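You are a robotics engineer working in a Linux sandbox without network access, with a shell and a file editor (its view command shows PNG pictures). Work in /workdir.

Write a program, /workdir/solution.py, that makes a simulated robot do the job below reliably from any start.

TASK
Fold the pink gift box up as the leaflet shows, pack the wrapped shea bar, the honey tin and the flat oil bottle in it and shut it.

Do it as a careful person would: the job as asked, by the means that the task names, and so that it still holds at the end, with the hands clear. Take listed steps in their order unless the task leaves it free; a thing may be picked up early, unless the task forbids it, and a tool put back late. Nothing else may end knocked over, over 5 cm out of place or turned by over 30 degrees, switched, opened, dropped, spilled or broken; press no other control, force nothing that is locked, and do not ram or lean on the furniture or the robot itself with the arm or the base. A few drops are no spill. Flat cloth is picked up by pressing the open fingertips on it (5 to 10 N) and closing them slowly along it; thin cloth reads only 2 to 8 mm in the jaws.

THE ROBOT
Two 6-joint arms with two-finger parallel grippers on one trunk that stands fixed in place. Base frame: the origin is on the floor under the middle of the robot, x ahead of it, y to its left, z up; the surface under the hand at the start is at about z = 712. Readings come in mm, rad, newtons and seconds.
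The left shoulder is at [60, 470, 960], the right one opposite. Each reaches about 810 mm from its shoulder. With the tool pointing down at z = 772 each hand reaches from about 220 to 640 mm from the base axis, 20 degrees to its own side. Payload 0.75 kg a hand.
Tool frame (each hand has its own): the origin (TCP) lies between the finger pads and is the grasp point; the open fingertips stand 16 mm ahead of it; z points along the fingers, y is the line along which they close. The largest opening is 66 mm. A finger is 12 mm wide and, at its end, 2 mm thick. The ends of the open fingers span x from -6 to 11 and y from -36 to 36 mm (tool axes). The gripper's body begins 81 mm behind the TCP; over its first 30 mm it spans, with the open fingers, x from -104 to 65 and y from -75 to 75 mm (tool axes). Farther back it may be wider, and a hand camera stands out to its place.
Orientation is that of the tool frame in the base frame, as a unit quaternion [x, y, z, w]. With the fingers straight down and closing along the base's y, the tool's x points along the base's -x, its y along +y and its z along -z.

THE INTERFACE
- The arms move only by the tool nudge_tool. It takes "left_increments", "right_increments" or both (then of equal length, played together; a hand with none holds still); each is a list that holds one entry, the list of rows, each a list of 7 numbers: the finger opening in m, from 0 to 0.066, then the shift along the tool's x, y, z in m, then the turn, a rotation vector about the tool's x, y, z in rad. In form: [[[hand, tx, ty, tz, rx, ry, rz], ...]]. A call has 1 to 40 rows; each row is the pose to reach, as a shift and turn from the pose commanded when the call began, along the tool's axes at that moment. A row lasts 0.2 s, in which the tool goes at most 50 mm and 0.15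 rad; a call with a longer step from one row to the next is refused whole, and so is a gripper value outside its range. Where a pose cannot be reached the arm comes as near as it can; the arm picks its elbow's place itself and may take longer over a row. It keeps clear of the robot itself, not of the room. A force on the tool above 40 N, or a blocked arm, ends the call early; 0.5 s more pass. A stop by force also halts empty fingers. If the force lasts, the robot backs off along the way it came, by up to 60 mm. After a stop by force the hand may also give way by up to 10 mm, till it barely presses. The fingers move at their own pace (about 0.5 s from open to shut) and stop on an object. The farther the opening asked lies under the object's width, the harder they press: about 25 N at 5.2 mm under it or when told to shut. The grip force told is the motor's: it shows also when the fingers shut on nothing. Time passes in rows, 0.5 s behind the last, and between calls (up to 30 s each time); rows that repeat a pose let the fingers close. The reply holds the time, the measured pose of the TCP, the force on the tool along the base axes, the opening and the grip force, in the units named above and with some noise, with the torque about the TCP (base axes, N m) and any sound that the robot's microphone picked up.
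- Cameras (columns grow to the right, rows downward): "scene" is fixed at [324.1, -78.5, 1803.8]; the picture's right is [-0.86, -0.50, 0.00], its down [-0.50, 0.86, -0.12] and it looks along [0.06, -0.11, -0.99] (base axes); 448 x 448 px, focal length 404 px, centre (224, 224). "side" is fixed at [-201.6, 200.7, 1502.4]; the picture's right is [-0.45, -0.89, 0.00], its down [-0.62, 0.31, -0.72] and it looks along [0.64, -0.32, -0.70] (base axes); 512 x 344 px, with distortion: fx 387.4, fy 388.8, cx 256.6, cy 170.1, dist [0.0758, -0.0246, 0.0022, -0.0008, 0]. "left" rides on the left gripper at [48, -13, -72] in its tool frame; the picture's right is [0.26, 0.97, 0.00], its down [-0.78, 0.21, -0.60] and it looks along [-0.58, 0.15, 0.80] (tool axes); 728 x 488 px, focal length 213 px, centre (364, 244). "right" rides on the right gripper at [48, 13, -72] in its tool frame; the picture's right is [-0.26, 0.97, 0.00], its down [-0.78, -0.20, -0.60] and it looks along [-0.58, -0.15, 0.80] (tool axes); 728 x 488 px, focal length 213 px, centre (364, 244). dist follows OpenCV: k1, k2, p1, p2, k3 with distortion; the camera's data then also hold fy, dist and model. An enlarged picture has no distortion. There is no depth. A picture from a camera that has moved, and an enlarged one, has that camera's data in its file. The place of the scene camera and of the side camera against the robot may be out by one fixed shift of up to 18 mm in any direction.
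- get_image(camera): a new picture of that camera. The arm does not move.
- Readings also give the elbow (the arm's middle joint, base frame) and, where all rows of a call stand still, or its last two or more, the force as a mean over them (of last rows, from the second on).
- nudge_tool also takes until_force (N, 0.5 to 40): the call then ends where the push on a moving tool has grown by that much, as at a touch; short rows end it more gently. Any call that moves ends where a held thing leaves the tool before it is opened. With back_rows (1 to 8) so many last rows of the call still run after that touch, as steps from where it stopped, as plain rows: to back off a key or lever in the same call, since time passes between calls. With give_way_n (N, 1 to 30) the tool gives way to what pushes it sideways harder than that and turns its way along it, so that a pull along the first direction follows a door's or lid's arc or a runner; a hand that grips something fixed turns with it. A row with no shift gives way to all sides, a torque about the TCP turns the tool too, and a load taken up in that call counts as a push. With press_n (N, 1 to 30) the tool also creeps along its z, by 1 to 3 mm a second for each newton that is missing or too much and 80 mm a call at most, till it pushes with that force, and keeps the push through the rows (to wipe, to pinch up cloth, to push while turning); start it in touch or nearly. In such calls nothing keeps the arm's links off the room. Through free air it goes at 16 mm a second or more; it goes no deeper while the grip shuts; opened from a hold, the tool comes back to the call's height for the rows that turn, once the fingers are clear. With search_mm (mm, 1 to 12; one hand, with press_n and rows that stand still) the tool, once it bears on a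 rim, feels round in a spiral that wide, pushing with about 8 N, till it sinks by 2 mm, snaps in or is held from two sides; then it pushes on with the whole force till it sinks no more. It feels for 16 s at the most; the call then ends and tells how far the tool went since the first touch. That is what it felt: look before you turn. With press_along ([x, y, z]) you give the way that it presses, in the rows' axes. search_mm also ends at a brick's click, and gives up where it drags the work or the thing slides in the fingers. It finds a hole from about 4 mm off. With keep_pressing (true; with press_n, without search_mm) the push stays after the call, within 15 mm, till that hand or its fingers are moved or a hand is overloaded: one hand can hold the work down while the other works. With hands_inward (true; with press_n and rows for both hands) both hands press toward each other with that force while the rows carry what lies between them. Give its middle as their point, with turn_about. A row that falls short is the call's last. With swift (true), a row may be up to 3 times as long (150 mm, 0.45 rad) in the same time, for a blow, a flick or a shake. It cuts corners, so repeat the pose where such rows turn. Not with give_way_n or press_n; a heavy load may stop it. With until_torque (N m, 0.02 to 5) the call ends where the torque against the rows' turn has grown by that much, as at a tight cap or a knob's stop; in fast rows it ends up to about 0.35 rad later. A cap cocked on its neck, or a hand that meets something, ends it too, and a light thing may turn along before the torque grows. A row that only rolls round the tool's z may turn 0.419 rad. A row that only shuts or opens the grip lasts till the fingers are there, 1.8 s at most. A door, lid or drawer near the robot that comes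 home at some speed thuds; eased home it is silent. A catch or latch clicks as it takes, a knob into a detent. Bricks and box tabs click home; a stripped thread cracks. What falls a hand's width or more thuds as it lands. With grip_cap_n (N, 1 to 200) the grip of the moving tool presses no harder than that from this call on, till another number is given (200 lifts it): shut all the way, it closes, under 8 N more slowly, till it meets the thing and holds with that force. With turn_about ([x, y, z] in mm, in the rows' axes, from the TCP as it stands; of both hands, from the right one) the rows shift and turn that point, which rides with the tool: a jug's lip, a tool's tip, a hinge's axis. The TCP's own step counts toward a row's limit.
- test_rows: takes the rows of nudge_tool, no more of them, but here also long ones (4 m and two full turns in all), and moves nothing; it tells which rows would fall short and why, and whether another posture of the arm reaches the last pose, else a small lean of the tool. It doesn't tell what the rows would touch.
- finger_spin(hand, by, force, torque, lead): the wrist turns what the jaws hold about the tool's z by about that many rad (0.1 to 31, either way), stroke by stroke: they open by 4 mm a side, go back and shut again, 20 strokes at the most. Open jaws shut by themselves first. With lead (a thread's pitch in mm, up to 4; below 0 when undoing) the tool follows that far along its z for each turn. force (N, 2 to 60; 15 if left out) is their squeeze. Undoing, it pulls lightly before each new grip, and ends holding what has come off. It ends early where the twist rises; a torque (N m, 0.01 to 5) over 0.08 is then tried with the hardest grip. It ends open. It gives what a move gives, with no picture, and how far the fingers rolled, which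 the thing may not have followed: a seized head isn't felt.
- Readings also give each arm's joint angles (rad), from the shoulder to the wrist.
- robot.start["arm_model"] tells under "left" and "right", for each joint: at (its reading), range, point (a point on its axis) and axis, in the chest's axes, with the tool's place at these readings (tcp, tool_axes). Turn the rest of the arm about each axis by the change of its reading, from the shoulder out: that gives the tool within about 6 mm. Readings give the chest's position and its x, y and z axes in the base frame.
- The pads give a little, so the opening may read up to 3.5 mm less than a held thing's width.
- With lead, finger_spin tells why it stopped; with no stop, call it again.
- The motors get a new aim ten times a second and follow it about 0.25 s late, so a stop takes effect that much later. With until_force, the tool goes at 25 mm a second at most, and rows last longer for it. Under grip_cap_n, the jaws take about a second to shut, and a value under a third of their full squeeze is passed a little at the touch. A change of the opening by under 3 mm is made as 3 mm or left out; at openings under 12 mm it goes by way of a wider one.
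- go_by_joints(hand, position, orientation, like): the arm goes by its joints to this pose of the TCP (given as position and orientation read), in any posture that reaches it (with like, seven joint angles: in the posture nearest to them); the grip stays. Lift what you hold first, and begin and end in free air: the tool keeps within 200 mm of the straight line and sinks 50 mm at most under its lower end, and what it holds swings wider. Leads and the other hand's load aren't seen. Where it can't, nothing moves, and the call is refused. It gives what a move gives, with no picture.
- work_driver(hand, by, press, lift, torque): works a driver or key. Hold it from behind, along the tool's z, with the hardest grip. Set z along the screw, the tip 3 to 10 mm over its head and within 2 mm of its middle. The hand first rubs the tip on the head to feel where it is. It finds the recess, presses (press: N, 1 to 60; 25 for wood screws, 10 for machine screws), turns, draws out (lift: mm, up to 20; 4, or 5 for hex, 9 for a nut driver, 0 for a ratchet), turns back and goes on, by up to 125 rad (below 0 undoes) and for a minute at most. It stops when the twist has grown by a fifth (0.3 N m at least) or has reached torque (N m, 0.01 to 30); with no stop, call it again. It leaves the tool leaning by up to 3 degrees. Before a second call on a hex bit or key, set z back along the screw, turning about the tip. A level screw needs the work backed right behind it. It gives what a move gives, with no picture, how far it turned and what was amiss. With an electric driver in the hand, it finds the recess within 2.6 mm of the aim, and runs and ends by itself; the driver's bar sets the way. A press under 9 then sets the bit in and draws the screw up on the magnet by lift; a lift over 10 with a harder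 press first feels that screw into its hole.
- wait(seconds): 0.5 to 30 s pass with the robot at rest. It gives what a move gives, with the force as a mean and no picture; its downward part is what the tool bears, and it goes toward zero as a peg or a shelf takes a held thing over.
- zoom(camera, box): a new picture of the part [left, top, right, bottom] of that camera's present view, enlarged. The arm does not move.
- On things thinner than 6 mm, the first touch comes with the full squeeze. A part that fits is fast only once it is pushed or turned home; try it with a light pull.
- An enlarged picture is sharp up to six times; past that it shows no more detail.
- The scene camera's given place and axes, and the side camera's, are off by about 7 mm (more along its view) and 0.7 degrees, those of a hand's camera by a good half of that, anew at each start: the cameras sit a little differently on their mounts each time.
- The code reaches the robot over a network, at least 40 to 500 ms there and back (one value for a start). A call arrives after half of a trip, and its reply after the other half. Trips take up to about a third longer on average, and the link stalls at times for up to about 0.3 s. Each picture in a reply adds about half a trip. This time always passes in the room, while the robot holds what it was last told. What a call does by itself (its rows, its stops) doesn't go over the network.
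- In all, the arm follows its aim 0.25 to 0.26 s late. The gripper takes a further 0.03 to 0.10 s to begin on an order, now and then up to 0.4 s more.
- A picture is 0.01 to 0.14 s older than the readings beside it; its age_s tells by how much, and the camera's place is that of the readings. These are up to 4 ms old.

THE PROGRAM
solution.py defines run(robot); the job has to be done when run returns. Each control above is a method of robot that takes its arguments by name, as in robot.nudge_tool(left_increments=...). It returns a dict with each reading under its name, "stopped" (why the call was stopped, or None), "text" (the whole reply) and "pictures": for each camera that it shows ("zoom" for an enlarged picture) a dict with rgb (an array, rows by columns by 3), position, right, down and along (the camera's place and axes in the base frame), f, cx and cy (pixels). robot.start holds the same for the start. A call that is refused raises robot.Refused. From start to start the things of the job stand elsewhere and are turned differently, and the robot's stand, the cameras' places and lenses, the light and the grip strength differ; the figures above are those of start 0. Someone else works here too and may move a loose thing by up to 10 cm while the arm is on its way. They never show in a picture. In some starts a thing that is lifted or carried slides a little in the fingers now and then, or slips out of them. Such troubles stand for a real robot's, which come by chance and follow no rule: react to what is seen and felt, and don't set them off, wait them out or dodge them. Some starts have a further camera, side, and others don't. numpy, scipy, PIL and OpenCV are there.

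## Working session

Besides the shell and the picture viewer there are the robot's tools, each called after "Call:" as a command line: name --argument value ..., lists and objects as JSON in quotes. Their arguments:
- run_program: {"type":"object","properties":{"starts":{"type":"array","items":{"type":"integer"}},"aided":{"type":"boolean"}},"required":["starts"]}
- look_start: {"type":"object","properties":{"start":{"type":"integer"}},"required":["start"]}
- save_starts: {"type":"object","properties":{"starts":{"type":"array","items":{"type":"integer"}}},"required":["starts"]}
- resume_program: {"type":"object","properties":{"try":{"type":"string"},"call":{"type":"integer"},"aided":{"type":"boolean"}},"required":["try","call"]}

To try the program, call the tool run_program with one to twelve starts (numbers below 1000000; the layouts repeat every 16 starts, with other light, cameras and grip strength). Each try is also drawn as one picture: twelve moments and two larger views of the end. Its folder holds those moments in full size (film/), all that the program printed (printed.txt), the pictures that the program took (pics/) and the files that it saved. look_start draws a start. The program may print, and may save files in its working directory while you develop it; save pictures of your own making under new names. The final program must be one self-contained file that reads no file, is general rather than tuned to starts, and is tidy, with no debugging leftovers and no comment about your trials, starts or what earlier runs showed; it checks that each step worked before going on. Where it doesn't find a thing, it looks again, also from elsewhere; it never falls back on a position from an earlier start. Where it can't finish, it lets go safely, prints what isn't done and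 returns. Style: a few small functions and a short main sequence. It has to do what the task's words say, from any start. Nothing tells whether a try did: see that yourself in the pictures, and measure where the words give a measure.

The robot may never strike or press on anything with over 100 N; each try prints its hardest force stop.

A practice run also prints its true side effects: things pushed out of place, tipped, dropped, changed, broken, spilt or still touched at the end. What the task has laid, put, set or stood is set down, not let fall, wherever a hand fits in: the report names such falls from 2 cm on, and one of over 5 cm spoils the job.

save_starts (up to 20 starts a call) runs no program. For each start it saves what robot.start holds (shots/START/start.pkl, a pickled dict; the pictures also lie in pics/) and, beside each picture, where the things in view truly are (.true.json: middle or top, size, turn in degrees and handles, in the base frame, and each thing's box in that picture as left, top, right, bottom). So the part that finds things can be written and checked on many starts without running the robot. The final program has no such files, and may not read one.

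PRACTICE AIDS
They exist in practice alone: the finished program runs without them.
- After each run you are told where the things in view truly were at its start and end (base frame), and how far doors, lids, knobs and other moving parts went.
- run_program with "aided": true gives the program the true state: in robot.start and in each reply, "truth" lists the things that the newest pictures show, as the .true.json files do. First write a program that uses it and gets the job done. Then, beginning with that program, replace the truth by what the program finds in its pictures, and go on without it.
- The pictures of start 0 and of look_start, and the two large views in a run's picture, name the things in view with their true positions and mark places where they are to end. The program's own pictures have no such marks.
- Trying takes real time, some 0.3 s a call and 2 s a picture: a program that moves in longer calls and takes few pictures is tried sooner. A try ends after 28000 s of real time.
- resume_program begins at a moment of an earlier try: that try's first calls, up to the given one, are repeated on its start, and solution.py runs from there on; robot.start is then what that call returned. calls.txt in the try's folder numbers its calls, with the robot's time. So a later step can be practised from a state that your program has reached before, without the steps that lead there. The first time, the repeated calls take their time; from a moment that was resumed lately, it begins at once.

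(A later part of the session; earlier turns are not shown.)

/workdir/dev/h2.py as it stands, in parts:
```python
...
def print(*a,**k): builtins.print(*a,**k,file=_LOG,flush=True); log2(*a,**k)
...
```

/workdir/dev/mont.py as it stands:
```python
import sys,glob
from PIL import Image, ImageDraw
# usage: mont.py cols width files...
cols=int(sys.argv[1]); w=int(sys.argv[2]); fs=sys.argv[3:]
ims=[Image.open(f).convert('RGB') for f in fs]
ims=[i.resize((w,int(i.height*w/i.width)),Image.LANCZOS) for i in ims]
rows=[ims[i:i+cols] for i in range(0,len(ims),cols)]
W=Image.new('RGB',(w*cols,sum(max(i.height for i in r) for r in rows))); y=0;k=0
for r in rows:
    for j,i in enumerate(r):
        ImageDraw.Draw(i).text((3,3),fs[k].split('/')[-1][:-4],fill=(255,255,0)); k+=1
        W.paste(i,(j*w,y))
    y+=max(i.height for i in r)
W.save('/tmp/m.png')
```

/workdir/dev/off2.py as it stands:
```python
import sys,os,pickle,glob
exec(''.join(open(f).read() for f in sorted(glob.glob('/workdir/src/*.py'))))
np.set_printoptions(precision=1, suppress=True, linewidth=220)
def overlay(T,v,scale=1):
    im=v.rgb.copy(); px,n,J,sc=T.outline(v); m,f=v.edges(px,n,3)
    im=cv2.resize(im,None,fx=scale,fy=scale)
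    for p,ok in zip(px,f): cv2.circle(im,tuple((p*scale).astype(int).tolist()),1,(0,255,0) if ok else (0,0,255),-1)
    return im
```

```bash
cd /workdir && cat src/i_fold.py src/z_main.py; cat dev/h2.py dev/b2.sh dev/x.sh dev/v.sh
```

```text
def hold(rig, arm, y, least=15, grip=66):
    """Pins the box to the table on its middle line, the wrist leaning out of the other hand's way."""
    point = rig.box.at(0, y, CARD)
    rig.press(arm, point, leaning(arm, point, rig.box.way(0, -arm.side), least), grip, 15)


def straddling(anchor, out, R, tilt, width, grip=None):
    """One fingertip on the anchor and the other that far outward, with the hand tilted inward."""
    swing = spin(np.cross(out, UP), tilt)
    tip = anchor + swing @ out * width / 2 + 2 * np.sin(np.radians(max(tilt, 0))) * UP
    return tip, swing @ R, width if grip is None else grip


def stance(rig, arm, name, inset):
    """The best way to straddle a crease: its leeway, the anchor, the way out, the hand's axes and its greatest tilt."""
    box, options = rig.box, []
    out = box.way(*PANELS[name][2])
    for top, foot, roll in product((30, 24, 18), FLAPS[name][1], (np.eye(3), FLIP)):
        anchor, R = box.at(*foot, CARD) - inset * out, axes(-UP, out) @ roll
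        leeway = rig.leeway(arm, [straddling(anchor, out, R, tilt, 66) for tilt in (-5, 12, top)])
        options.append((leeway, anchor, out, R, top))
        if leeway > 0.05:
            break
    return max(options, key=lambda option: min(option[0], 0.05) + option[4] / 1000)


def pin(rig, arm, anchor, out, R, height):
    """Pins the card with one fingertip while the other stands on the table at a flap's edge; returns the anchor."""
    rig.travel(arm, *straddling(anchor + 6 * out + (18 + height) * UP, out, R, -5, 66))
    anchor = anchor + rig.touch(arm, *straddling(anchor + 6 * out + 2.8 * UP, out, R, -5, 66), 6)
    arm.push = -2 * UP
    rig.move(arm, *straddling(anchor - 2 * out + 2.2 * UP, out, R, -4.5, 66), speed=3, hold=1)
    anchor = anchor + out * (out @ (arm.pose()[0] - arm.aim[0]) - 3)
    arm.push = -22 * UP
    rig.play({arm: [straddling(anchor, out, R, -3, 66)] * 2})
    return anchor


def close_over(rig, arm, anchor, out, R, tilt, last, seconds):
    """Shuts the jaws step by step around the pinning fingertip while the flap yields, and lets its crease set."""
    for _ in range(8):
        goal = max(last, arm.width - 9)
        if arm.width > last + 2 and arm.squeeze < 3.5:
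            rig.play({arm: [straddling(anchor, out, R, tilt, (arm.width + 2 * goal) / 3, goal - 2)] * 2}, grip_cap_n=8)
    rig.call("wait", seconds=seconds)


def release(rig, arm, anchor, out, R, tilt):
    """Unpins the card, lets the flap spring back as the jaws open, and draws the hand away."""
    arm.push = 0 * UP
    rig.move(arm, straddling(anchor + 2 * UP, out, R, tilt, arm.width)[0], grip=arm.width, hold=1)
    widths = np.linspace(arm.width, 66, 3 + int((66 - arm.width) / 8))[1:]
    rig.play({arm: [straddling(anchor + (4 + (width - arm.width) / 10) * UP, out, R, tilt, width) for width in widths]})
    rig.move(arm, spared(arm.aim[0] - 24 * arm.aim[1][:, 2] + 20 * UP, arm.aim[1], 3), speed=15)


def stroke(rig, arm, name, angle):
    """Pins the card behind a crease with one fingertip and lifts the flap's edge with the other by tilting the hand."""
    length = FLAPS[name][0]
    reach, rise = length * along(angle)
    inset = min(64 - reach, 34)
    _, anchor, out, R, top = stance(rig, arm, name, inset)
    anchor, path = pin(rig, arm, anchor, out, R, rise), []
    for tilt in (*np.linspace(-3, -2.2, 5), *np.linspace(1, top, 6)):
        lead = np.arcsin(min(0.7, (rise + inset * along(tilt)[1]) / length))
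        width = length * np.cos(lead) + inset * along(tilt)[0] - 2
        path.append(straddling(anchor, out, R, tilt, width, width - 10))
    rig.play({arm: path}, grip_cap_n=8)
    if angle > 19 and name != "inner":
        close_over(rig, arm, anchor, out, R, top, inset * along(110)[1] / along(110 - top)[1] + 4, 2)
    release(rig, arm, anchor, out, R, top)


def crease(rig, arm, name, angle):
    """Pins the card with one fingertip and bends a standing flap far over with the other."""
    length = FLAPS[name][0]
    inset = min(length - 2, 42, 60 - length * along(angle)[0])
    _, anchor, out, R, top = stance(rig, arm, name, inset)
    rig.travel(arm, *straddling(anchor + 60 * UP, out, R, 0, 66))
    anchor = anchor + rig.touch(arm, *straddling(anchor, out, R, 0, 66))
    arm.push = -20 * UP
    rig.play({arm: [straddling(anchor, out, R, tilt, 66) for tilt in np.linspace(0, top, 7)]})
    close_over(rig, arm, anchor, out, R, top, inset * along(162)[1] / along(162 - top)[1], 5 if name in SIDES else 1)
    release(rig, arm, anchor, out, R, top)


def fold_flap(rig, arm, name, least):
    """Works a flap up until it stays at that angle or more."""
    for _ in range(9):
        box = look(rig, arm, name)
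        angle = box.angles[name] + (box.angles["top"] if name == "inner" else 0)
        if angle >= least:
            return
        if angle < 45:
            stroke(rig, arm, name, max(angle, 0))
        else:
            crease(rig, arm, name, angle)
    raise Failed("a flap does not stay up")


def pinch_and_lead(rig, arm, path, opening, parting):
    """Takes a standing panel by its faces at the first pose, leads it along the rest and lets it go."""
    tip, R, _ = path[0]
    rig.travel(arm, tip - 38 * R[:, 2], R, opening)
    rig.guarded(arm, arm.line(tip, speed=10) + [(tip, R, opening)], rows=6)
    rig.play({arm: path[:1] * 4}, grip_cap_n=20)
    rig.play({arm: path + path[-1:]})
    rig.withdraw(arm, parting)


def slide(rig, place):
    """Takes the box by a standing side and slides it to a place."""
    arm = rig.right
    rig.park(rig.left)
    for _ in range(5):
        box = look(rig, arm)
        if np.linalg.norm(box.origin - place.origin) < 10 and abs(box.towards(place, 1).yaw - box.yaw) < 3:
            return
        sides = [sx for sx in (1, -1) if box.angles["side", sx] > 50]
        ways = [(goal, [(*box.towards(place, share).on(("side", sx), [sx * 116, y, 0], {("side", sx): 90},
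                                                       axes([-sx, 0, 0], UP) @ roll), 0) for share in np.linspace(0, goal, 22)])
                for goal in (1, 0.5) for sx in sides for y in (0, 30, -30) for roll in (np.eye(3), FLIP)]
        goal, path = max(ways, key=lambda way: min(0.05, arm.room(way[1][::3])))
        pinch_and_lead(rig, arm, path, 66, 56)
        there = box.towards(place, goal)
        rig.tracker.assume(Tracker.PLACE, [*there.origin[:2], there.yaw])
    raise Failed("the blank does not come to its place")


def fetch_blank(rig):
    """Raises one side as a handle and slides the blank within reach of both hands."""
    rig.park(rig.left)
    box = look(rig, rig.right, *SIDES)
    leeways = {side: min(stance(rig, rig.right, side, 16)[0], 0.1) for side in SIDES}
    if max(leeways.values()) < 0.02:
        drag(rig, rig.right, box.at(0, 40, CARD), unit(SIDE_PLACE.origin - box.origin), 15)
        raise Failed("neither side was within reach")
    fold_flap(rig, rig.right, max(SIDES, key=lambda side: leeways[side] + box.angles[side] / 1000), 55)
    slide(rig, SIDE_PLACE)


def fold_sides(rig):
    rig.park(rig.right)
    look(rig, rig.left)
    hold(rig, rig.left, -150)
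    for side in SIDES:
        fold_flap(rig, rig.right, side, 77)


def fold_ear(rig, arm, sx, sy):
    """Takes an ear by its faces and turns it far in, so that it rests across the side."""
    ear, side = ("ear", sx, sy), ("side", sx)
    for _ in range(4):
        box = look(rig, arm, ear)
        if box.angles[ear] > 76:
            return
        stages = through([(box.angles[side], box.angles[ear]), (86, 80), (86, 148)], 11)
        stages = [*stages, *stages[-1:].repeat(12, 0), *stages[:-9:-1]]
        path = [(*box.on(ear, [117.5 * sx, 101 * sy, 0], {side: a, ear: b}, axes([-sx, 0, 0], UP)), 0) for a, b in stages]
        pinch_and_lead(rig, arm, arm.best_roll(path), 40, 18)
        rig.tracker.assume(ear, 85)
    raise Failed("an ear does not stay in")


def fold_ears(rig):
    slide(rig, WORKPLACE)
    for arm, sy, pinned in ((rig.right, 1, -150), (rig.left, -1, 190)):
        rig.park(arm)
        look(rig, rig.other(arm))
        hold(rig, rig.other(arm), pinned)
        for sx in (1, -1):
            fold_ear(rig, arm, sx, sy)


def roll_path(box, lifted, x):
    """Path of a fingertip that raises the front wall and rolls the inner wall over it and down."""
    out, foot = box.way(0, -1), box.at(x, -71.7, CARD / 2)
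    stages = [(0, lifted, -30, 0, 0), (24, lifted + 16, -30, 0, 0), (55, lifted + 22, -28, 0, 0),
              (82, min(lifted + 32, 88), -8, 0, 0), (82, 98, 0, 16, 1), (82, 135, 0, 12, 1), (88, 178, 0, 3, 1)]
    path = []
    for wall, bend, tilt, beyond, opened in through(stages, (5, 5, 6, 6, 6, 8))[:-1]:
        facing = wall + bend
        u, z = (48.1 * along(wall) + 6.9 * along(wall + bend * (0.2 + bend / 600)) + 46 * along(facing)
                + 2.5 * along(facing - 90) - 14 * along(max(facing, 113 + tilt)))
        width, swing = (beyond - u) * opened, spin(np.cross(out, UP), tilt)
        path.append((foot + u * out + max(z, 2) * UP + swing @ out * width / 2, swing @ axes(-UP, out), width))
    return path


def roll_front_in(rig, box):
    """With the left hand, rolls the inner wall over the ears and pinches it to the front wall."""
    arm, out = rig.left, box.way(0, -1)
    path = arm.best_roll(roll_path(box, box.angles["top"] + box.angles["inner"], -54))
    tip, R, _ = path[0]
    rig.travel(arm, tip + 20 * out + 10 * UP, R, 0)
    rig.move(arm, tip + 10 * out, speed=10)
    rig.move(arm, tip, speed=6)
    rig.play({arm: path[:8]}, grip_cap_n=200)
    rig.follow(arm, path[8:-4])
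    arm.push = -8 * UP
    rig.play({arm: [(box.at(-54, -68.3, 18), path[-1][1], 0)] * 4})


def press_tabs_home(rig, box):
    """With the right hand, presses on the front wall's top until both tabs click into their slots."""
    arm, top, heard = rig.right, box.at(68, -64, 54), rig.clicks
    rig.withdraw(arm)
    rig.move(arm, box.at(30, 70, 85), grip=0)
    rig.travel(arm, box.at(68, 10, 85), lean(azimuth(box.way(1, 0)), 20, 270), over=TABLE + 80)
    rig.move(arm, top + 14 * UP)
    rig.move(arm, top, speed=5, hold=1)
    for force in (10, 18, 24, 29, 33):
        arm.push = -force * UP
        rig.move(arm, top - force / 10 * UP, hold=2)
    for _ in range(6):
        if rig.clicks < heard + 2:
            rig.call("wait", seconds=2)
    rig.withdraw(arm)
    rig.move(arm, box.at(68, 10, 85))


def lock_front(rig):
    if not rig.right.push.any():
        look(rig, rig.right)
        hold(rig, rig.right, 190)
    fold_flap(rig, rig.left, "inner", 22)
    rig.park(rig.left)
    look(rig, rig.right)
    hold(rig, rig.right, 35, least=35, grip=12)
    box = rig.box
    roll_front_in(rig, box)
    press_tabs_home(rig, box)
    rig.park(rig.right)
    rig.withdraw(rig.left, 30)
    for name in ("front", "top", "inner", ("ear", 1, -1), ("ear", -1, -1), *SIDES):
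        rig.tracker.assume(name, 89)
    if look(rig, rig.left, "front").angles["front"] < 80:
        raise Failed("the front wall's tabs have not taken")


def crease_lid(rig):
    rig.park(rig.right)
    look(rig, rig.left)
    hold(rig, rig.left, 0)
    for name in (("wing", 1), ("wing", -1), "flap"):
        fold_flap(rig, rig.right, name, 84)


def lift_lid(rig):
    """Lifts the lid by one of its wings, so that it stays high enough for fingers to get under it."""
    arm = rig.right
    for _ in range(3):
        box = look(rig, arm, "back")
        if box.angles["back"] + box.angles["lid"] > 12:
            return
        stages = through([(0, 0), (15, 4), (35, 4), (56, 4)], 4)
        stages = [*stages, *stages[-1:].repeat(3, 0), *stages[:4:-1]]
        tool = spin([1, 0, 0], -40) @ axes(-UP, np.array([1, 0, 0]))
        paths = [[(*box.on("lid", [82.5 * sx, 189.5, 18], {"back": a, "lid": b}, tool @ roll), 0) for a, b in stages]
                 for sx in (1, -1) for roll in (np.eye(3), FLIP)]
        pinch_and_lead(rig, arm, max(paths, key=lambda path: rig.leeway(arm, path)), 30, 20)
        rig.tracker.assume("back", 21)
    raise Failed("the lid does not stay up")


def behind_lid(box, back, lid, r=97, off=4, tilt=35):
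    """Open fingertips on the lid's outer face, r from its crease."""
    return box.on("lid", [0, 119.5 + r, -off], {"back": back, "lid": lid})[0], lean(azimuth(box.way(0, 1)), tilt, 180), 66


def swing_lid(rig, box):
    """Holds the front wall down and pushes the lid over until the back wall stands; returns the path taken."""
    out = box.way(0, -1)
    R = spin(np.cross(out, UP), -42) @ axes(-UP, out)
    rig.press(rig.left, *rig.left.best_roll([(box.at(0, -65, 52) + 7.5 * R[:, 1], R, 15)])[0], 10)
    low = box.angles["back"] + box.angles["lid"] - 15
    stages = [(low, 0, 160, 6, 50), (low, 0, 113, 6, 50), (45, 10, 112, 6, 50), (70, 28, 108, 5, 42), (88, 50, 100, 4, 35)]
    path = [behind_lid(box, *stage) for stage in through(stages, 4)]
    clear = box.on("lid", [0, 310, -6], {"back": low, "lid": 0})[0]
    rig.travel(rig.right, clear, *path[0][1:])
    rig.guarded(rig.right, rig.right.line(*path[0], speed=15) + path)
    return path


def raise_back(rig):
    if not rig.left.push.any():
        look(rig, rig.left)
        hold(rig, rig.left, 0)
    lift_lid(rig)
    rig.withdraw(rig.left)
    path = swing_lid(rig, rig.box)
    rig.play({rig.right: path[::-1]})
    rig.withdraw(rig.left)
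    rig.park(rig.left)
    rig.withdraw(rig.right)
    rig.tracker.assume("back", 40)
    if look(rig, rig.right, "back", "lid").angles["back"] < 25:
        raise Failed("the back wall has not taken its crease")


def tuck_flap(rig, box):
    """Bends the flap in with the left fingertips while the right ones lower the lid, and presses the lid home."""
    left, right = rig.arms

    def on_flap(lid, flap):
        return box.on("flap", [0, 278.4, -3], {"back": 90, "lid": lid, "flap": flap})[0], left.aim[1], 0

    rig.move(right, *behind_lid(box, 90, 58), speed=6)
    left.push = 0 * UP
    rig.move(left, box.at(0, -84, 62), speed=8)
    rig.move(left, box.at(0, -84, 80), grip=0, speed=8)
    rig.move(right, *behind_lid(box, 90, 65), speed=6)
    for flap in (90, 100, 110):
        rig.move(left, *on_flap(65, flap), speed=5, hold=1)
    for lid, flap in ((68, 109), (71, 107), (74, 105), (76, 103)):
        rig.play({left: [on_flap(lid, flap)] * 2, right: [behind_lid(box, 90, lid + 1)] * 2})
    rig.move(left, box.at(0, -100, 66), speed=10)
    for lid in (80, 84, 88, 91, 94):
        rig.guarded(right, right.line(*behind_lid(box, 90, lid), speed=6) + [behind_lid(box, 90, lid)])
    rig.call("wait", seconds=2)


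def shut_lid(rig):
    rig.park(rig.left)
    box = look(rig, rig.right, "back", "lid")
    swing_lid(rig, box)
    tuck_flap(rig, box)
    rig.withdraw(rig.right)
    for name in ("back", "lid", "flap"):
        rig.tracker.assume(name, 89)
    rig.park(rig.left)
    angles = look(rig, rig.right, "back", "lid").angles
    if angles["back"] + angles["lid"] < 173:
        raise Failed("the lid has sprung open")


STEPS = [(calibrate, "finding the blank"), (clear_the_way, "making room for the blank"),
         (fetch_blank, "bringing the blank within reach"), (fold_sides, "raising the sides"),
         (fold_ears, "turning the ears in"), (lock_front, "locking the front wall"),
         (crease_lid, "creasing the lid's wings and flap"), (raise_back, "raising the back wall"),
         (pack, "packing the gifts"), (shut_lid, "shutting the lid")]


def attempt(rig, step, what):
    """Does a step, letting go and beginning it anew if it fails; returns whether it got done."""
    for _ in range(4):
        try:
            step(rig)
            return True
        except (Failed, rig.robot.Refused) as trouble:
            print(f"Trouble {what}: {trouble}")
            rig.let_go()
    return False


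def run(robot):
    rig = Rig(robot)
    for done, (step, what) in enumerate(STEPS):
        if not attempt(rig, step, what):
            print("Not done: " + ", ".join(what for _, what in STEPS[done:]))
            return
    rig.park(*rig.arms)
    print("The box is folded, packed and shut.")

# ---------------------------------------------------------------- development harness
import builtins,pickle,re,sys,time,traceback
np.set_printoptions(precision=1, suppress=True, linewidth=220)
_LOG=open('log.txt','w'); _LOG2=open('log2.txt','w')
def log2(*a,**k): builtins.print(*a,**k,file=_LOG2,flush=True)
def print(*a,**k): builtins.print(*a,**k,file=_LOG,flush=True); log2(*a,**k)
SHORT={('side',-1):('left side','LS'),('side',1):('right side','RS'),('ear',-1,-1):('left front ear','LFE'),('ear',1,-1):('right front ear','RFE'),('ear',-1,1):('left back ear','LBE'),('ear',1,1):('right back ear','RBE'),'front':('front wall','FW'),'top':('wall top','WT'),'inner':('inner wall','IW'),'back':('back wall','BW'),'lid':('lid','LID'),'flap':('lid flap','FLAP'),('wing',-1):('left lid wing','LW'),('wing',1):('right lid wing','RW')}
D=dict(n=0,clock=0,seen={},last={},step=0); _T0=time.time()
def tang(k):
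    t=D['seen'].get('pink gift box '+SHORT[k][0]); return t and t['now']
def tr(full=True):
    b=D['seen'].get('pink gift box'); cur={}
    if b: cur['box']='(%d %d %d y%d t%d)'%(*b['centre'],b['yaw'],b['tilt'])
    cur.update({k:'%s=%d'%(v[1],round(tang(k))) for k,v in SHORT.items() if tang(k) is not None})
    for k in('honey tin','flat oil bottle','wrapped shea bar'):
        t=D['seen'].get(k)
        if t and not full: cur[k]='%s(%d %d %d y%d t%d)'%(k.split()[-1],*t['centre'],t.get('yaw',0),t.get('tilt',0))
    last=D['last']
    if not full: D['last']=cur
    return ' '.join(v for k,v in cur.items() if (full and not v.endswith('=0')) or (not full and last.get(k)!=v))
def save(g):
    d=dict(D=D,state=g.tracker.state,cov=g.tracker.cov,arms=[a.__dict__ for a in g.arms],items=[(i.place,i.yaw) for i in g.items],
           rest={k:v for k,v in g.__dict__.items() if isinstance(v,(int,float,bool,tuple)) and k!='arms'})
    with open('states.pkl','ab') as f: pickle.dump(d,f)
_call=Rig.call
def call(g,tool,**k):
    try: r=_call(g,tool,**k)
    except g.robot.Refused as e: D['n']+=1; print('   REFUSED',tool,e); raise
    D['n']+=1; D['clock']=r.get('clock',D['clock']); D['seen'].update({x['name']:x for x in r.get('truth') or []})
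    m=[l for l in r['text'].split('\n') if not re.match('clock|left_|right_|chest |(left|right) joints allow|[0-9.]+ times|taken|stopped in|stops so far|$',l)]
    if m and tool not in('zoom','get_image'): print('   TEXT',D['n'],[l[:150] for l in m])
    return r
Rig.call=call
_play=Rig.play
def play(g,paths,**o):
    try: _play(g,paths,**o)
    finally:
        for a in paths:
            p,R=a.pose(); b=g.box; f=sys._getframe(1); names=[]
            while len(names)<2: 
                if f.f_code.co_name not in('move','wrapped'): names.append(f.f_code.co_name)
                f=f.f_back
            log2(D['n'],a.name[0].upper(),'%.0fs'%D['clock'],'/'.join(names),(p-b.origin)@b.R,'e',(p-a.aim[0])@b.R,'F',np.round(a.force).astype(int),'w',a.width,'%.0fN'%a.squeeze,tr(False))
Rig.play=play
_fit=Tracker.fit
def fit(T,view,loose=()):
    ok=_fit(T,view,loose); (log2 if ok else print)('   fit',D['n'],ok,'%d/%d in %.2f ar %.2f s %.0f'%T.quality); return ok
Tracker.fit=fit
_update=Tracker.update
def update(T,views,loose=()):
    with open('looks.pkl','ab') as f: pickle.dump(dict(n=D['n'],state=T.state.copy(),cov=T.cov.copy(),loose=loose,truth={k:tang(k) for k in SHORT},box=D['seen'].get('pink gift box'),
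        views=[(v.arm and v.arm.name,v.reading,v.given[0]) for v in views]),f)
    return _update(T,views,loose)
Tracker.update=update
def est(g,loose):
    b=g.box; t=D['seen'].get('pink gift box'); s='(%d %d y%.0f)'%(*b.origin[:2],b.yaw)
    if t:
        s+=' err %s %.1f'%(b.origin[:2]-t['centre'][:2],(b.yaw-t['yaw']+180)%360-180)
    for k in CREASES:
        if k in loose or (tang(k) is not None and abs(tang(k)-b.angles[k])>6): s+=' %s=%.0f'%(SHORT[k][1],b.angles[k])+('/%.0f'%tang(k) if tang(k) is not None else '')
    return s
def wrap(name):
    f=globals()[name]
    def wrapped(g,*a,**k):
        save(g); n=D['n']; lab=' '.join(x.name.split()[-1] if isinstance(x,(Arm,Item)) else SHORT[x][1] if isinstance(x,(str,tuple)) and all(isinstance(y,(str,int)) for y in x) and x in SHORT else '%.0f'%x if isinstance(x,(int,float)) else '' for x in a)
        try: r=f(g,*a,**k)
        except Exception as e: print(n,name,lab,'RAISED',repr(e)[:120],tr()); raise
        more=''
        if name=='look': more=est(g,a[1:])
        elif name in('find_items','take','set_down','drag'):
            for i in g.items if name=='find_items' else [x for x in a if isinstance(x,Item)]:
                t=D['seen'].get(i.name); more+=' %s %s y%.0f s%.2f'%(i.name.split()[-1],i.place,i.yaw,i.score)+(' true %s y%d t%d'%(np.round(t['centre']).astype(int),t.get('yaw',0),t.get('tilt',0)) if t else '')
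            if name!='find_items': more+=' w%.1f'%a[0].width
        elif name in('press_tabs_home','roll_front_in','swing_lid','tuck_flap'): more=tr()
        print(n,'%ds'%D['clock'],name,lab.strip(),more); return r
    globals()[name]=wrapped
for _n in 'look stroke crease pinch_and_lead take set_down drag hold roll_front_in press_tabs_home swing_lid tuck_flap find_items'.split(): wrap(_n)
def resume(robot,run,n):
    f=open('/workdir/runs/%s/states.pkl'%run,'rb')
    while True:
        d=pickle.load(f)
        if d['D']['n']==n: break
    start=robot.start; first=pickle.load(open('/workdir/runs/%s/start.pkl'%run,'rb')); pickle.dump(first,open('start.pkl','wb'))
    class B: start=first
    g=Rig(B); g.robot=robot; g.__dict__.update(d['rest']); D.update(d['D']); g.tracker.state[:]=d['state']; g.tracker.cov=d['cov']
    for a,x in zip(g.arms,d['arms']): a.__dict__.update({k:v for k,v in x.items() if k not in('error','range')})
    for i,x in zip(g.items,d['items']): i.place,i.yaw=x; i.score=0
    return g
def attempt(rig,step,what,tries=[4]):
    for _ in range(tries[0]):
        try: step(rig); return True
        except (Failed,rig.robot.Refused) as t: print('Trouble',what,str(t)[:100]); rig.let_go()
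    return False
def go(robot,frm=None,until=99,step=None,tries=2):
    attempt.__defaults__[0][0]=tries
    if frm: g=resume(robot,*frm)
    else: pickle.dump(robot.start,open('start.pkl','wb')); g=Rig(robot); D['seen'].update({x['name']:x for x in robot.start.get('truth') or []})
    try:
        for i,(s,what) in enumerate(STEPS):
            if (D['step'] if step is None else step)<=i<=until:
                D['step']=i; save(g); print('=====',i,s.__name__,'call',D['n'],'%ds'%D['clock'],'real %ds'%(time.time()-_T0),tr())
                if not attempt(g,s,what): print('GAVE UP'); break
        else: g.park(*g.arms)
    except Exception: print(traceback.format_exc())
    D['step']+=1; save(g); print('===== end call',D['n'],'%ds'%D['clock'],'real %ds'%(time.time()-_T0),tr())
#!/bin/sh
# build solution.py from src, the harness and the arguments of go()
cd /workdir; cat src/*.py dev/h2.py > solution.py; echo "def run(robot): go(robot,$1)" >> solution.py; python3 -m py_compile solution.py
#!/bin/sh
# build solution.py from src, the harness and an experiment on stdin
cd /workdir; cat src/*.py dev/h2.py - > solution.py; python3 -m py_compile solution.py
#!/bin/sh
# v.sh run from-step: compact log
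sed -n "/===== $2/,\$p" /workdir/runs/$1/log.txt | sed -E 's/ look (right|left)/ L/; s/\([0-9-]+ [0-9-]+ y[0-9-]+\) err //; s/^([0-9]+) [0-9]+s/\1/; s/\[ */[/g; s/  +/ /g; s/stroke (right|left)/str/; s/pinch_and_lead (right|left)/pinch/' | cut -c1-${3:-170} | awk '/^=====|Trouble|RAISED|TEXT|fit |Trace|File|Error/{printf "\n%s\n",$0;next}{printf "%s; ",$0}' | grep -v '^$'; echo
```

```bash
cd /workdir && dev/v.sh 062_start15 4; ls runs | tail -12; ls dev
```

```text
===== 4 fold_ears call 236 661s real 273s (374 -100 714 y174 t0) LS=83 RS=82 LFE=-1 RFE=-1 LBE=-1 RBE=-1
240 L [-0.7 3.4] 0.0; 242 pinch 66 56 ; 249 L [-0.6 3. ] 0.5; 252 L [-1. 3.1] 0.5; 254 hold left -150 ; 258 L RBE [-1.5 2.3] 0.1 RBE=1/-1; 262 pinch 40 18 ; 270 L RBE [1.3 2. ] -0.4 RBE=75/81; 274 pinch 40 18 ; 281 L RBE [1.1 2.1] -0.0 RBE=81/85; 285 L LBE [-1.5 2.9] 0.5 LBE=-0/-1; 290 pinch 40 18 ; 297 L LBE [-1.1 2.6] 0.3 LBE=79/81; 305 L [-1.6 0.7] 0.4; 307 hold right 190 ; 312 L RFE [-2.3 2.5] 0.6 RFE=2/-1; 316 pinch 40 18 ; 323 L RFE [-0.9 3.6] 0.5 RFE=80/81; 327 L LFE [-1.8 2.6] 0.1 LFE=-0/-1; 332 pinch 40 18 ; 339 L LFE [-2.2 2.3] 0.4 LFE=83/80; 
===== 5 lock_front call 343 1005s real 458s (366 -26 714 y179 t0) LS=80 RS=81 LFE=80 RFE=81 LBE=81 RBE=85
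343 L IW [-1.8 2.6] 0.5 IW=-1/0; 347 str IW 0 ; 356 L IW [-2.3 3. ] 0.5 IW=8/5; 360 str IW 7 ; 369 L IW [-1.1 2.7] 0.3 WT=-1/6 IW=14/8; 373 str IW 13 ; 382 L IW [-1.9 2.7] 0.2 WT=-1/8 IW=19/11; 386 str IW 19 ; 395 L IW [-1.2 2.7] 0.3 WT=-1/8 IW=25/15; 400 L [-1. 2.7] 0.3 WT=-1/8 IW=25/15; 404 hold right 35 ; 408 roll_front_in (368 -25 713 y179 t0) LS=85 RS=85 LFE=90 RFE=90 LBE=81 RBE=85 FW=89 WT=33 IW=115; 
 TEXT 435 ['heard: click, click']
425 press_tabs_home (368 -28 714 y179 t0) LS=89 RS=89 LFE=90 RFE=90 LBE=81 RBE=85 FW=90 WT=82 IW=99; 442 L FW [1.8 4.9] -0.1 FW=89/90 WT=89/80 IW=89/99; 
===== 6 crease_lid call 446 1230s real 574s (369 -28 714 y179 t0) LS=89 RS=89 LFE=90 RFE=90 LBE=81 RBE=85 FW=90 WT=80 IW=99
446 L [4.2 4.6] -0.9 WT=90/80 IW=89/99 LS=95/89; 448 hold left 0 ; 452 L RW [-1.2 3.8] -0.1 WT=90/80 IW=89/99 RW=-0/0; 456 str RW 0 ; 465 L RW [-1.9 2.8] 0.0 WT=90/80 IW=89/99 RW=7/9; 469 str RW 7 ; 478 L RW [-1.3 3.3] -0.1 WT=90/80 IW=89/99 RW=21/28; 482 str RW 21 ; 493 L RW [-1.2 3.3] -0.0 WT=90/80 IW=89/99 RFE=83/90 RW=60/58; 497 crease right RW 60 ; 510 L RW [-0.9 3.2] -0.1 WT=91/80 IW=89/99 RFE=82/90 RW=91/93; 514 L LW [-1.3 2.5] 0.2 WT=91/80 IW=89/99 RFE=82/90 LW=0/0; 518 str LW 0 ; 527 L LW [-1.7 2.2] 0.9 WT=91/80 IW=89/99 RFE=82/90 LW=3/2; 531 str LW 3 ; 540 L LW [-0.7 2. ] 0.7 WT=91/80 IW=89/99 RFE=82/90 LW=24/22; 544 str LW 24 ; 555 L LW [-1. 1.9] 0.2 WT=91/80 IW=89/99 RFE=82/90 LW=61/60; 559 crease right LW 61 ; 572 L LW [-1.9 2.5] 0.5 WT=91/80 IW=89/99 RFE=81/90 LW=91/91; 577 L FLAP [-1.6 2.7] 0.5 WT=91/80 IW=89/99 FLAP=-2/0 RFE=81/90; 581 str FLAP 0 ; 591 L FLAP [-1.4 2.4] 0.5 WT=90/80 IW=89/99 FLAP=11/14 RFE=79/90; 595 str FLAP 11 ; 605 L FLAP [-1. 2.2] 0.6 WT=90/80 IW=89/99 FLAP=35/31 RFE=79/90; 609 str FLAP 35 ; 621 L FLAP [-0.7 1.2] 0.4 WT=90/80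 IW=89/100 FLAP=65/60 RFE=79/90; 625 crease right FLAP 65 ; 638 L FLAP [-0.7 1.4] 0.4 WT=90/80 IW=89/100 FLAP=93/90 RFE=78/90; 
===== 7 raise_back call 642 1739s real 812s (365 -27 713 y176 t0) LS=89 RS=89 LFE=90 RFE=90 LBE=81 RBE=84 FW=90 WT=80 IW=100 FLAP=90 LW=90 RW=92
642 L BW [3.5 4.2] -0.7 WT=90/79 IW=89/100 BW=1/0 RFE=77/90; 646 pinch 30 20 ; 652 L BW [-0. 0.5] 0.2 WT=90/79 IW=89/100 BW=18/19 RFE=79/90; 
659 swing_lid RAISED Stopped('stopped in row 3 (right hand): the force on the tool passed its limit at 40 N (the readings are from after the (366 -27 713 y176 t0) LS=89 R
Trouble raising the back wall stopped in row 3 (right hand): the force on the tool passed its limit at 40 N (the readings are from
679 L [4.6 3.8] -0.7 WT=91/79 IW=89/100 RFE=81/90 LS=95/89; 681 hold left 0 ; 685 L BW [0.8 1.7] -0.1 WT=91/79 IW=89/100 BW=17/19 RFE=82/90; 
691 swing_lid RAISED Stopped('stopped in row 3 (right hand): the force on the tool passed its limit at 40 N (the readings are from after the (367 -29 713 y176 t0) LS=89 R
Trouble raising the back wall stopped in row 3 (right hand): the force on the tool passed its limit at 40 N (the readings are from
GAVE UP; 
===== end call 709 1952s real 898s (367 -30 713 y176 t0) LS=89 RS=89 LFE=90 RFE=90 LBE=81 RBE=85 FW=90 WT=79 IW=100 BW=18 FLAP=90 LW=89 RW=92

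057_start0
057_start11
057_start15
058_start11
059_start0
059_start11
059_start15
060_start11
061_start0
062_start0
062_start11
062_start15
b.sh
b2.sh
cal1.py
cal2.py
cal3.py
conv.py
core.py
ed.py
fake.py
fr.py
h2.py
harness.py
kin.py
l.sh
lay.py
lib0.py
mont.py
more1.py
more2.py
more3.py
off.py
off2.py
pnp.py
relook.py
tools.py
v.sh
x.sh
```

```bash
cd /workdir && sed -n '/^def run/,$p' runs/054_start15/solution.py | head -80; echo ------; sed -n '/^def run/,$p' runs/055_start15/solution.py | head -80; tail -30 runs/062_start15/log2.txt | cut -c1-200
```

```text
def run(robot):
    g=resume(robot,'049_start15',376)
    L,R=g.left,g.right
    b=tbox(g)
    def wing(sx,wall,lid,grip=0): return lid_point(b,wall,lid,70,-18,82.5*sx),spin(b.way(1,0),wall+lid-40)@axes(-UP,b.way(1,0)),grip
    c=[]
    for sx in (1,-1):
        for k,roll in enumerate((np.eye(3),FLIP)):
            path=rolled([wing(sx,*s) for s in through([(0,0),(15,4),(35,4),(56,4)],4)],roll)
            print(sx,k,'%.2f %.0f'%(R.room(path),gap(path,[L.aim]))); c.append((min(R.room(path)*300,gap(path,[L.aim])),len(c),path))
    path=max(c)[2]; print(max(c)[:2])
    g.travel(R,path[0][0]-35*path[0][1][:,2],path[0][1],30,over=TABLE+100)
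    g.move(R,path[0][0],speed=12,hold=1)
    g.play({R:path[:1]*3},grip_cap_n=20)
    g.play({R:path+path[-1:]*3})
    g.play({R:path[:4:-1]})
    g.move(R,grip=20,hold=2)
    withdraw(g,R,200)
    g.look('side',tbox(g).at(0,80,50),100)
    withdraw(g,L,90)
    b=tbox(g); out=b.way(0,-1)
    M=spin(np.cross(out,UP),-42)@axes(-UP,out)
    def vee(y,z,w): return b.at(0,y,z)+M[:,1]*w/2,M,w
    roll=best_roll(L,[vee(-65,52,14)])
    p,M1,w=rolled([vee(-65,52,15)],roll)[0]
    g.travel(L,p+25*UP,M1,w); touch(g,L,(p,M1,w)); L.push=-10*UP; g.move(L,hold=1)
    be=g.ang('BW')+g.ang('LID')
    def push(wall,lid,r,off,t): return lid_point(b,wall,lid,r,off),lean(azimuth(b.way(0,1)),t,180),66
    path=[push(*s) for s in through([(6,0,160,6,50),(6,0,113,6,50),(45,10,112,6,50),(70,28,108,5,42),(88,50,100,4,35)],4)]
    g.travel(R,*path[0],over=TABLE+180)
    for i in range(0,len(path),3):
        if g.play({R:path[i:i+3]}) or np.linalg.norm(R.pose()[0]-R.aim[0])>14: break
    print('==',g.tr())
    for s in ((90,58),(90,63),(90,68),(90,72),(90,76),(90,80)):
        if np.linalg.norm(R.pose()[0]-R.aim[0])>10 or g.move(R,*push(*s,97,4,35),speed=6): break
    g.look('side',tbox(g).at(0,0,50),60)
    print('==',g.tr())
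------
def run(robot):
    g=resume(robot,'054_start15',399)
    L,R=g.left,g.right
    b=tbox(g)
    def push(wall,lid,r,off,t): return lid_point(b,wall,lid,r,off),lean(azimuth(b.way(0,1)),t,180),66
    def tuck(lid,flap,d=26):
        y,z=133*along(90+lid)+d*along(90+lid+flap)+3*along(lid+flap)
        return b.at(0,71.6+y,49.6+z),L.aim[1],0
    L.push=0*UP
    g.play({L:L.line(b.at(0,-84,62),speed=8)})
    g.play({L:L.line(b.at(0,-84,80),grip=0,speed=8)})
    g.move(R,*push(90,65,97,4,35),speed=6)
    for f in (90,100,110): g.move(L,*tuck(65,f),speed=5,hold=1)
    g.look('side',tbox(g).at(0,0,50),60)
    for l,f in((68,109),(71,107),(74,105),(76,103)):
        g.play({L:[tuck(l,f)]*2,R:[push(90,l+1,97,4,35)]*2})
    g.look('side',tbox(g).at(0,0,50),60)
    g.move(L,b.at(0,-100,66),speed=10)
    for l in (80,84,88,91,94):
        g.move(R,*push(90,l,97,4,35),speed=6,hold=1)
    g.call('wait',seconds=2)
    g.look('side',tbox(g).at(0,0,50),60)
    withdraw(g,R,150)
    g.call('wait',seconds=5)
    g.look('side',tbox(g).at(0,0,50),60)
    print('==',g.tr())
679 1867s look left (370 -23 y175) err [4.6 3.8] -0.7 WT=91/79 IW=89/100 RFE=81/90 LS=95/89
682 L 1874s travel/press [-1.3  1.3 28.9] e [-1.3  1.3  0.9] F [ 0 -1  0] w 65.9 0N 
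683 L 1875s touch/press [-1.1  0.6 10.2] e [-1.1  0.6  0.2] F [-2  4  2] w 65.9 0N 
684 L 1877s touch/press [-0.4 -0.2  4. ] e [-0.4 -0.2  1. ] F [-4  5  6] w 65.5 0N (366 -28 713 y176 t0)
685 L 1878s press/hold [-0.7  0.1  3.5] e [-0.7  0.1 -0.5] F [ 1 -3 16] w 65.5 0N 
681 1878s hold left 0 
686 R 1882s travel/view_of [117.8   2.4 283.3] e [ 2.7 -1.9  0.8] F [-2 -5 -1] w 0.0 7N 
688 R 1886s travel/view_of [ 47.  249.3 284.6] e [ 1.1 -0.4  0.7] F [1 2 1] w 0.0 7N 
   fit 689 True 469/661 in 0.04 ar 0.00 s 10
685 1885s look right BW (366 -26 y176) err [0.8 1.7] -0.1 WT=91/79 IW=89/100 BW=17/19 RFE=82/90
690 L 1888s withdraw/raise_back [-4.7 -2.   5.5] e [-1.2  1.4  1.5] F [ 1  0 -2] w 65.9 0N 
691 L 1890s withdraw/raise_back [-3.3 -9.8 32.4] e [0.3 0.8 1.4] F [ 4 -5 -2] w 65.9 0N 
692 L 1897s travel/press [  0.3 -71.7  71.7] e [ 0.3 -1.1 -0.3] F [0 0 1] w 15.2 0N 
693 L 1898s touch/press [ -1.5 -70.8  54.6] e [-1.5 -0.2  0.6] F [-2  1  2] w 15.2 0N 
694 L 1900s touch/press [ -0.7 -72.   46.4] e [-0.7 -1.4 -0.6] F [-3  4  6] w 15.2 1N 
695 L 1901s press/swing_lid [ -1.4 -71.8  45.5] e [-1.4 -1.2 -0.9] F [-2  1 14] w 16.8 5N (367 -29 713 y176 t0) BW=18
697 R 1916s travel/swing_lid [ -1.1 311.2   8.5] e [-1.1  1.2  1.2] F [-3  1 12] w 65.9 0N (367 -29 714 y176 t0)
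698 R 1918s guarded/swing_lid [ -8.4 294.3   7.1] e [0. 0. 0.] F [0 1 1] w 65.9 0N (367 -29 713 y176 t0)
691 swing_lid  RAISED Stopped('stopped in row 3 (right hand): the force on the tool passed its limit at 40 N (the readings are from after the  (367 -29 713 y176 t0) LS=89 RS=89 LFE=90 RFE=90 LBE=81 RB
Trouble raising the back wall stopped in row 3 (right hand): the force on the tool passed its limit at 40 N (the readings are from
699 L 1919s let_go/attempt [ -0.7 -72.   47.6] e [ 0.6 -0.8 -1.7] F [ 3 -3 -2] w 29.2 0N (367 -30 713 y176 t0)
700 L 1922s let_go/attempt [  0.9 -81.   78.1] e [ 2.1  0.2 -2.4] F [ 1 -3 -4] w 65.9 0N 
701 R 1923s let_go/attempt [ -9.5 295.6  10. ] e [-0.1  1.  -0.3] F [ 2  0 -4] w 65.9 0N 
702 R 1926s let_go/attempt [ -8.9 307.2  38.4] e [-0.1  1.3 -1.7] F [ 1  1 -2] w 65.9 0N 
703 L 1933s travel/park [ 136.7 -416.7  286.8] e [-0.5  0.8 -1.2] F [ 2 -2  0] w 65.9 0N 
705 L 1936s travel/park [ 137.4 -417.8  286.6] e [ 0.2 -0.3 -1.4] F [ 2 -2  1] w 65.9 0N 
707 R 1950s travel/park [ 78.7 381.  287. ] e [-1.1  0.5 -1. ] F [ 0 -1 -1] w 65.9 0N 
709 R 1953s travel/park [ 78.7 380.2 288.5] e [-1.1 -0.3  0.5] F [ 0  0 -2] w 65.9 0N 
GAVE UP
===== end call 709 1952s real 898s (367 -30 713 y176 t0) LS=89 RS=89 LFE=90 RFE=90 LBE=81 RBE=85 FW=90 WT=79 IW=100 BW=18 FLAP=90 LW=89 RW=92
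```

View /workdir/start0/pics/000_scene.png

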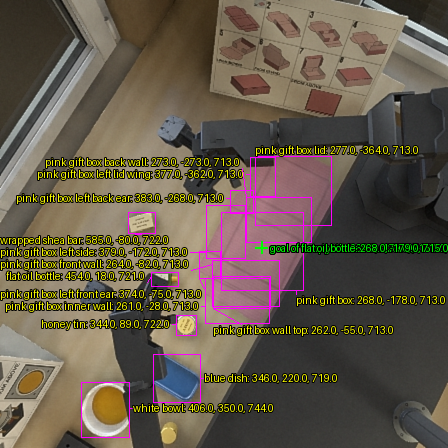

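```bash
cd /workdir && ls pics | head; ls runs | head -12; ls runs/001*/pics | head -20; cat dev/ed.py dev/fake.py; cat /tmp/t.py
```

```text
002_start0
003_start15
004_start15
005_start15
005_start3
006_start15
006_start3
007_start15
008_start15
009_start15
010_start15
011_start15
def sub(f,a,b,n=1):
    f='/workdir/'+f; s=open(f).read(); assert a in s,(f,a[:60]); open(f,'w').write(s.replace(a,b) if n==0 else s.replace(a,b,n))
def cut(f,start,end,new):
    f='/workdir/'+f; s=open(f).read(); i=s.index(start); j=s.index(end,i) if end else len(s); open(f,'w').write(s[:i]+new+s[j:])
exec(open('/workdir/dev/off2.py').read())
sys.path.insert(0,'/workdir/dev')
from lay import things
import time
class Bot:
    def __init__(s,n): s.start=pickle.load(open(f'/workdir/shots/{n}/start.pkl','rb'))
class Fake(Rig):
    def __init__(s,n=15):
        Rig.__init__(s,Bot(n)); s.reset()
        for a in s.arms: a.sure=True
    def reset(s): s.worst={}; s.gap=999
    def call(s,*a,**k): pass
    def play(s,paths,**o):
        for arm,path in paths.items():
            for pose in path:
                tip,R,_=pose
                q,miss=arm.solve(tip,R,arm.aim_q)
                body=tip+(BODY-TIP)@R.T
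                r={'lo':(q-arm.range[:,0]).min(),'hi':(arm.range[:,1]-q).min(),'miss':1-miss,'trunk':off_trunk(tip,R)/100}
                k=min(r,key=r.get)
                if r[k]<s.worst.get(arm.name,(9,))[0]: s.worst[arm.name]=(float(round(r[k],2)),k,int(np.argmin(np.minimum(q-arm.range[:,0],arm.range[:,1]-q))),np.round(tip).tolist(),sys._getframe(1).f_code.co_name)
                arm.commands([pose]); s.gap=min(s.gap,gap([pose],[s.other(arm).aim]))
            arm.aim=path[-1]; arm.q=arm.aim_q; arm.read=arm.chain(arm.q)[:2]; arm.width=arm.aim[2]
    def guarded(s,arm,path,rows=3): s.play({arm:path})
    def put(s,x,y,yaw,angles={}):
        s.tracker.state[42:45]=x,y,yaw
        for k,v in angles.items(): s.tracker.assume(k,v)
    def rep(s,name): print('%-16s gap %4.0f'%(name,s.gap),s.worst); s.reset()
def log2(*a): pass
def look(rig,arm,*loose):
    box=rig.box; faces=dict(zip(box.frames(),box.faces()[::2])); wanted=np.vstack([faces[n] for n in loose or ['base']])
    for slant in [share * box.way(*PANELS[loose[0]][2]) for share in (-0.7, 0.45)] if loose else [0 * UP]:
        t=time.time(); pose=next(outlooks(rig,arm,wanted,box.rims()[::8],slant)); eye=pose[0]+pose[1]@arm.eye; k=np.argmin(abs(LEANS-pose[1]).sum((1,2))); d=eye-wanted.mean(0)
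        if VERBOSE: print('   look',arm.name,loose,'slant',slant[:2],'got',np.round(d[:2]/d[2],2).tolist(),round(np.linalg.norm(d)),'%.2f %.2f'%(in_sight(arm,wanted-eye)[k],in_sight(arm,box.rims()[::8]-eye)[k]),'%.1fs'%(time.time()-t))
        rig.travel(arm,*pose)
    return rig.box
VERBOSE=os.environ.get('V')
exec(open('/workdir/dev/fake.py').read())
g=Fake(); L,R=g.arms; W=385,-105,180; g.put(*W); g.park(L,R); g.rep('park')
t=time.time()
if len(sys.argv)<4:
  look(g,L); hold(g,L,-150); g.rep('hold')
  for side in SIDES:
    for a in (0,26): g.put(*W,{side:a}); b=look(g,R,side); stroke(g,R,side,a); g.rep(f'stroke{side[1]} {a}')
    g.put(*W,{side:62}); b=look(g,R,side); crease(g,R,side,62); g.rep('crease'); g.put(*W,{side:85})
  sys.exit()
W=[float(a) for a in sys.argv[1:4]]; WORKPLACE=Box(*W); g.put(*W,dict.fromkeys(SIDES,85))
fold_ears(g); g.rep('ears')
try:
    for a in (0,16): g.put(*W,{'inner':a}); b=look(g,L,'inner'); stroke(g,L,'inner',a); g.rep('inner')
    g.put(*W,{'inner':26}); g.park(L); g.withdraw(R); look(g,R); hold(g,R,35,least=35,grip=12); g.rep('hold')
    roll_front_in(g,g.box); g.rep('roll'); press_tabs_home(g,g.box); g.rep('tabs'); g.park(R); g.withdraw(L,30)
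    g.put(*W,{'inner':90,'top':90,'front':90}); look(g,L); hold(g,L,0); g.rep('hold')
    for n in (('wing',1),('wing',-1),'flap'):
        for a in (0,21): g.put(*W,{n:a}); b=look(g,R,n); stroke(g,R,n,a)
        g.put(*W,{n:62}); b=look(g,R,n); crease(g,R,n,62); g.rep(str(n)); g.put(*W,{n:90})
    lift_lid(g); g.rep('lift'); raise_back(g); g.rep('raise'); shut_lid(g); g.rep('shut')
finally: print(time.time()-t)ls: cannot access 'runs/001*/pics': No such file or directory
```

```bash
cd /workdir && ls runs/002_start0 runs/002_start0/pics | head -40; python3 -c "
from PIL import Image
im=Image.open('start0/pics/000_scene.png'); print(im.size)"
```

```text
runs/002_start0:
calls.txt
film
film.png
pics
printed.txt
solution.py

runs/002_start0/pics:
000_left.json
000_left.png
000_right.json
000_right.png
000_scene.json
000_scene.png
000_side.json
000_side.png
001_zoom.json
001_zoom.png
002_zoom.json
002_zoom.png
003_zoom.json
003_zoom.png
004_zoom.json
004_zoom.png
005_zoom.json
005_zoom.png
006_zoom.json
006_zoom.png
007_zoom.json
007_zoom.png
008_zoom.json
008_zoom.png
(448, 448)
```

```bash
cd /workdir && python3 dev/mont.py 4 400 runs/002_start0/pics/00[1-8]_zoom.png
```

```text
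(no output)
```

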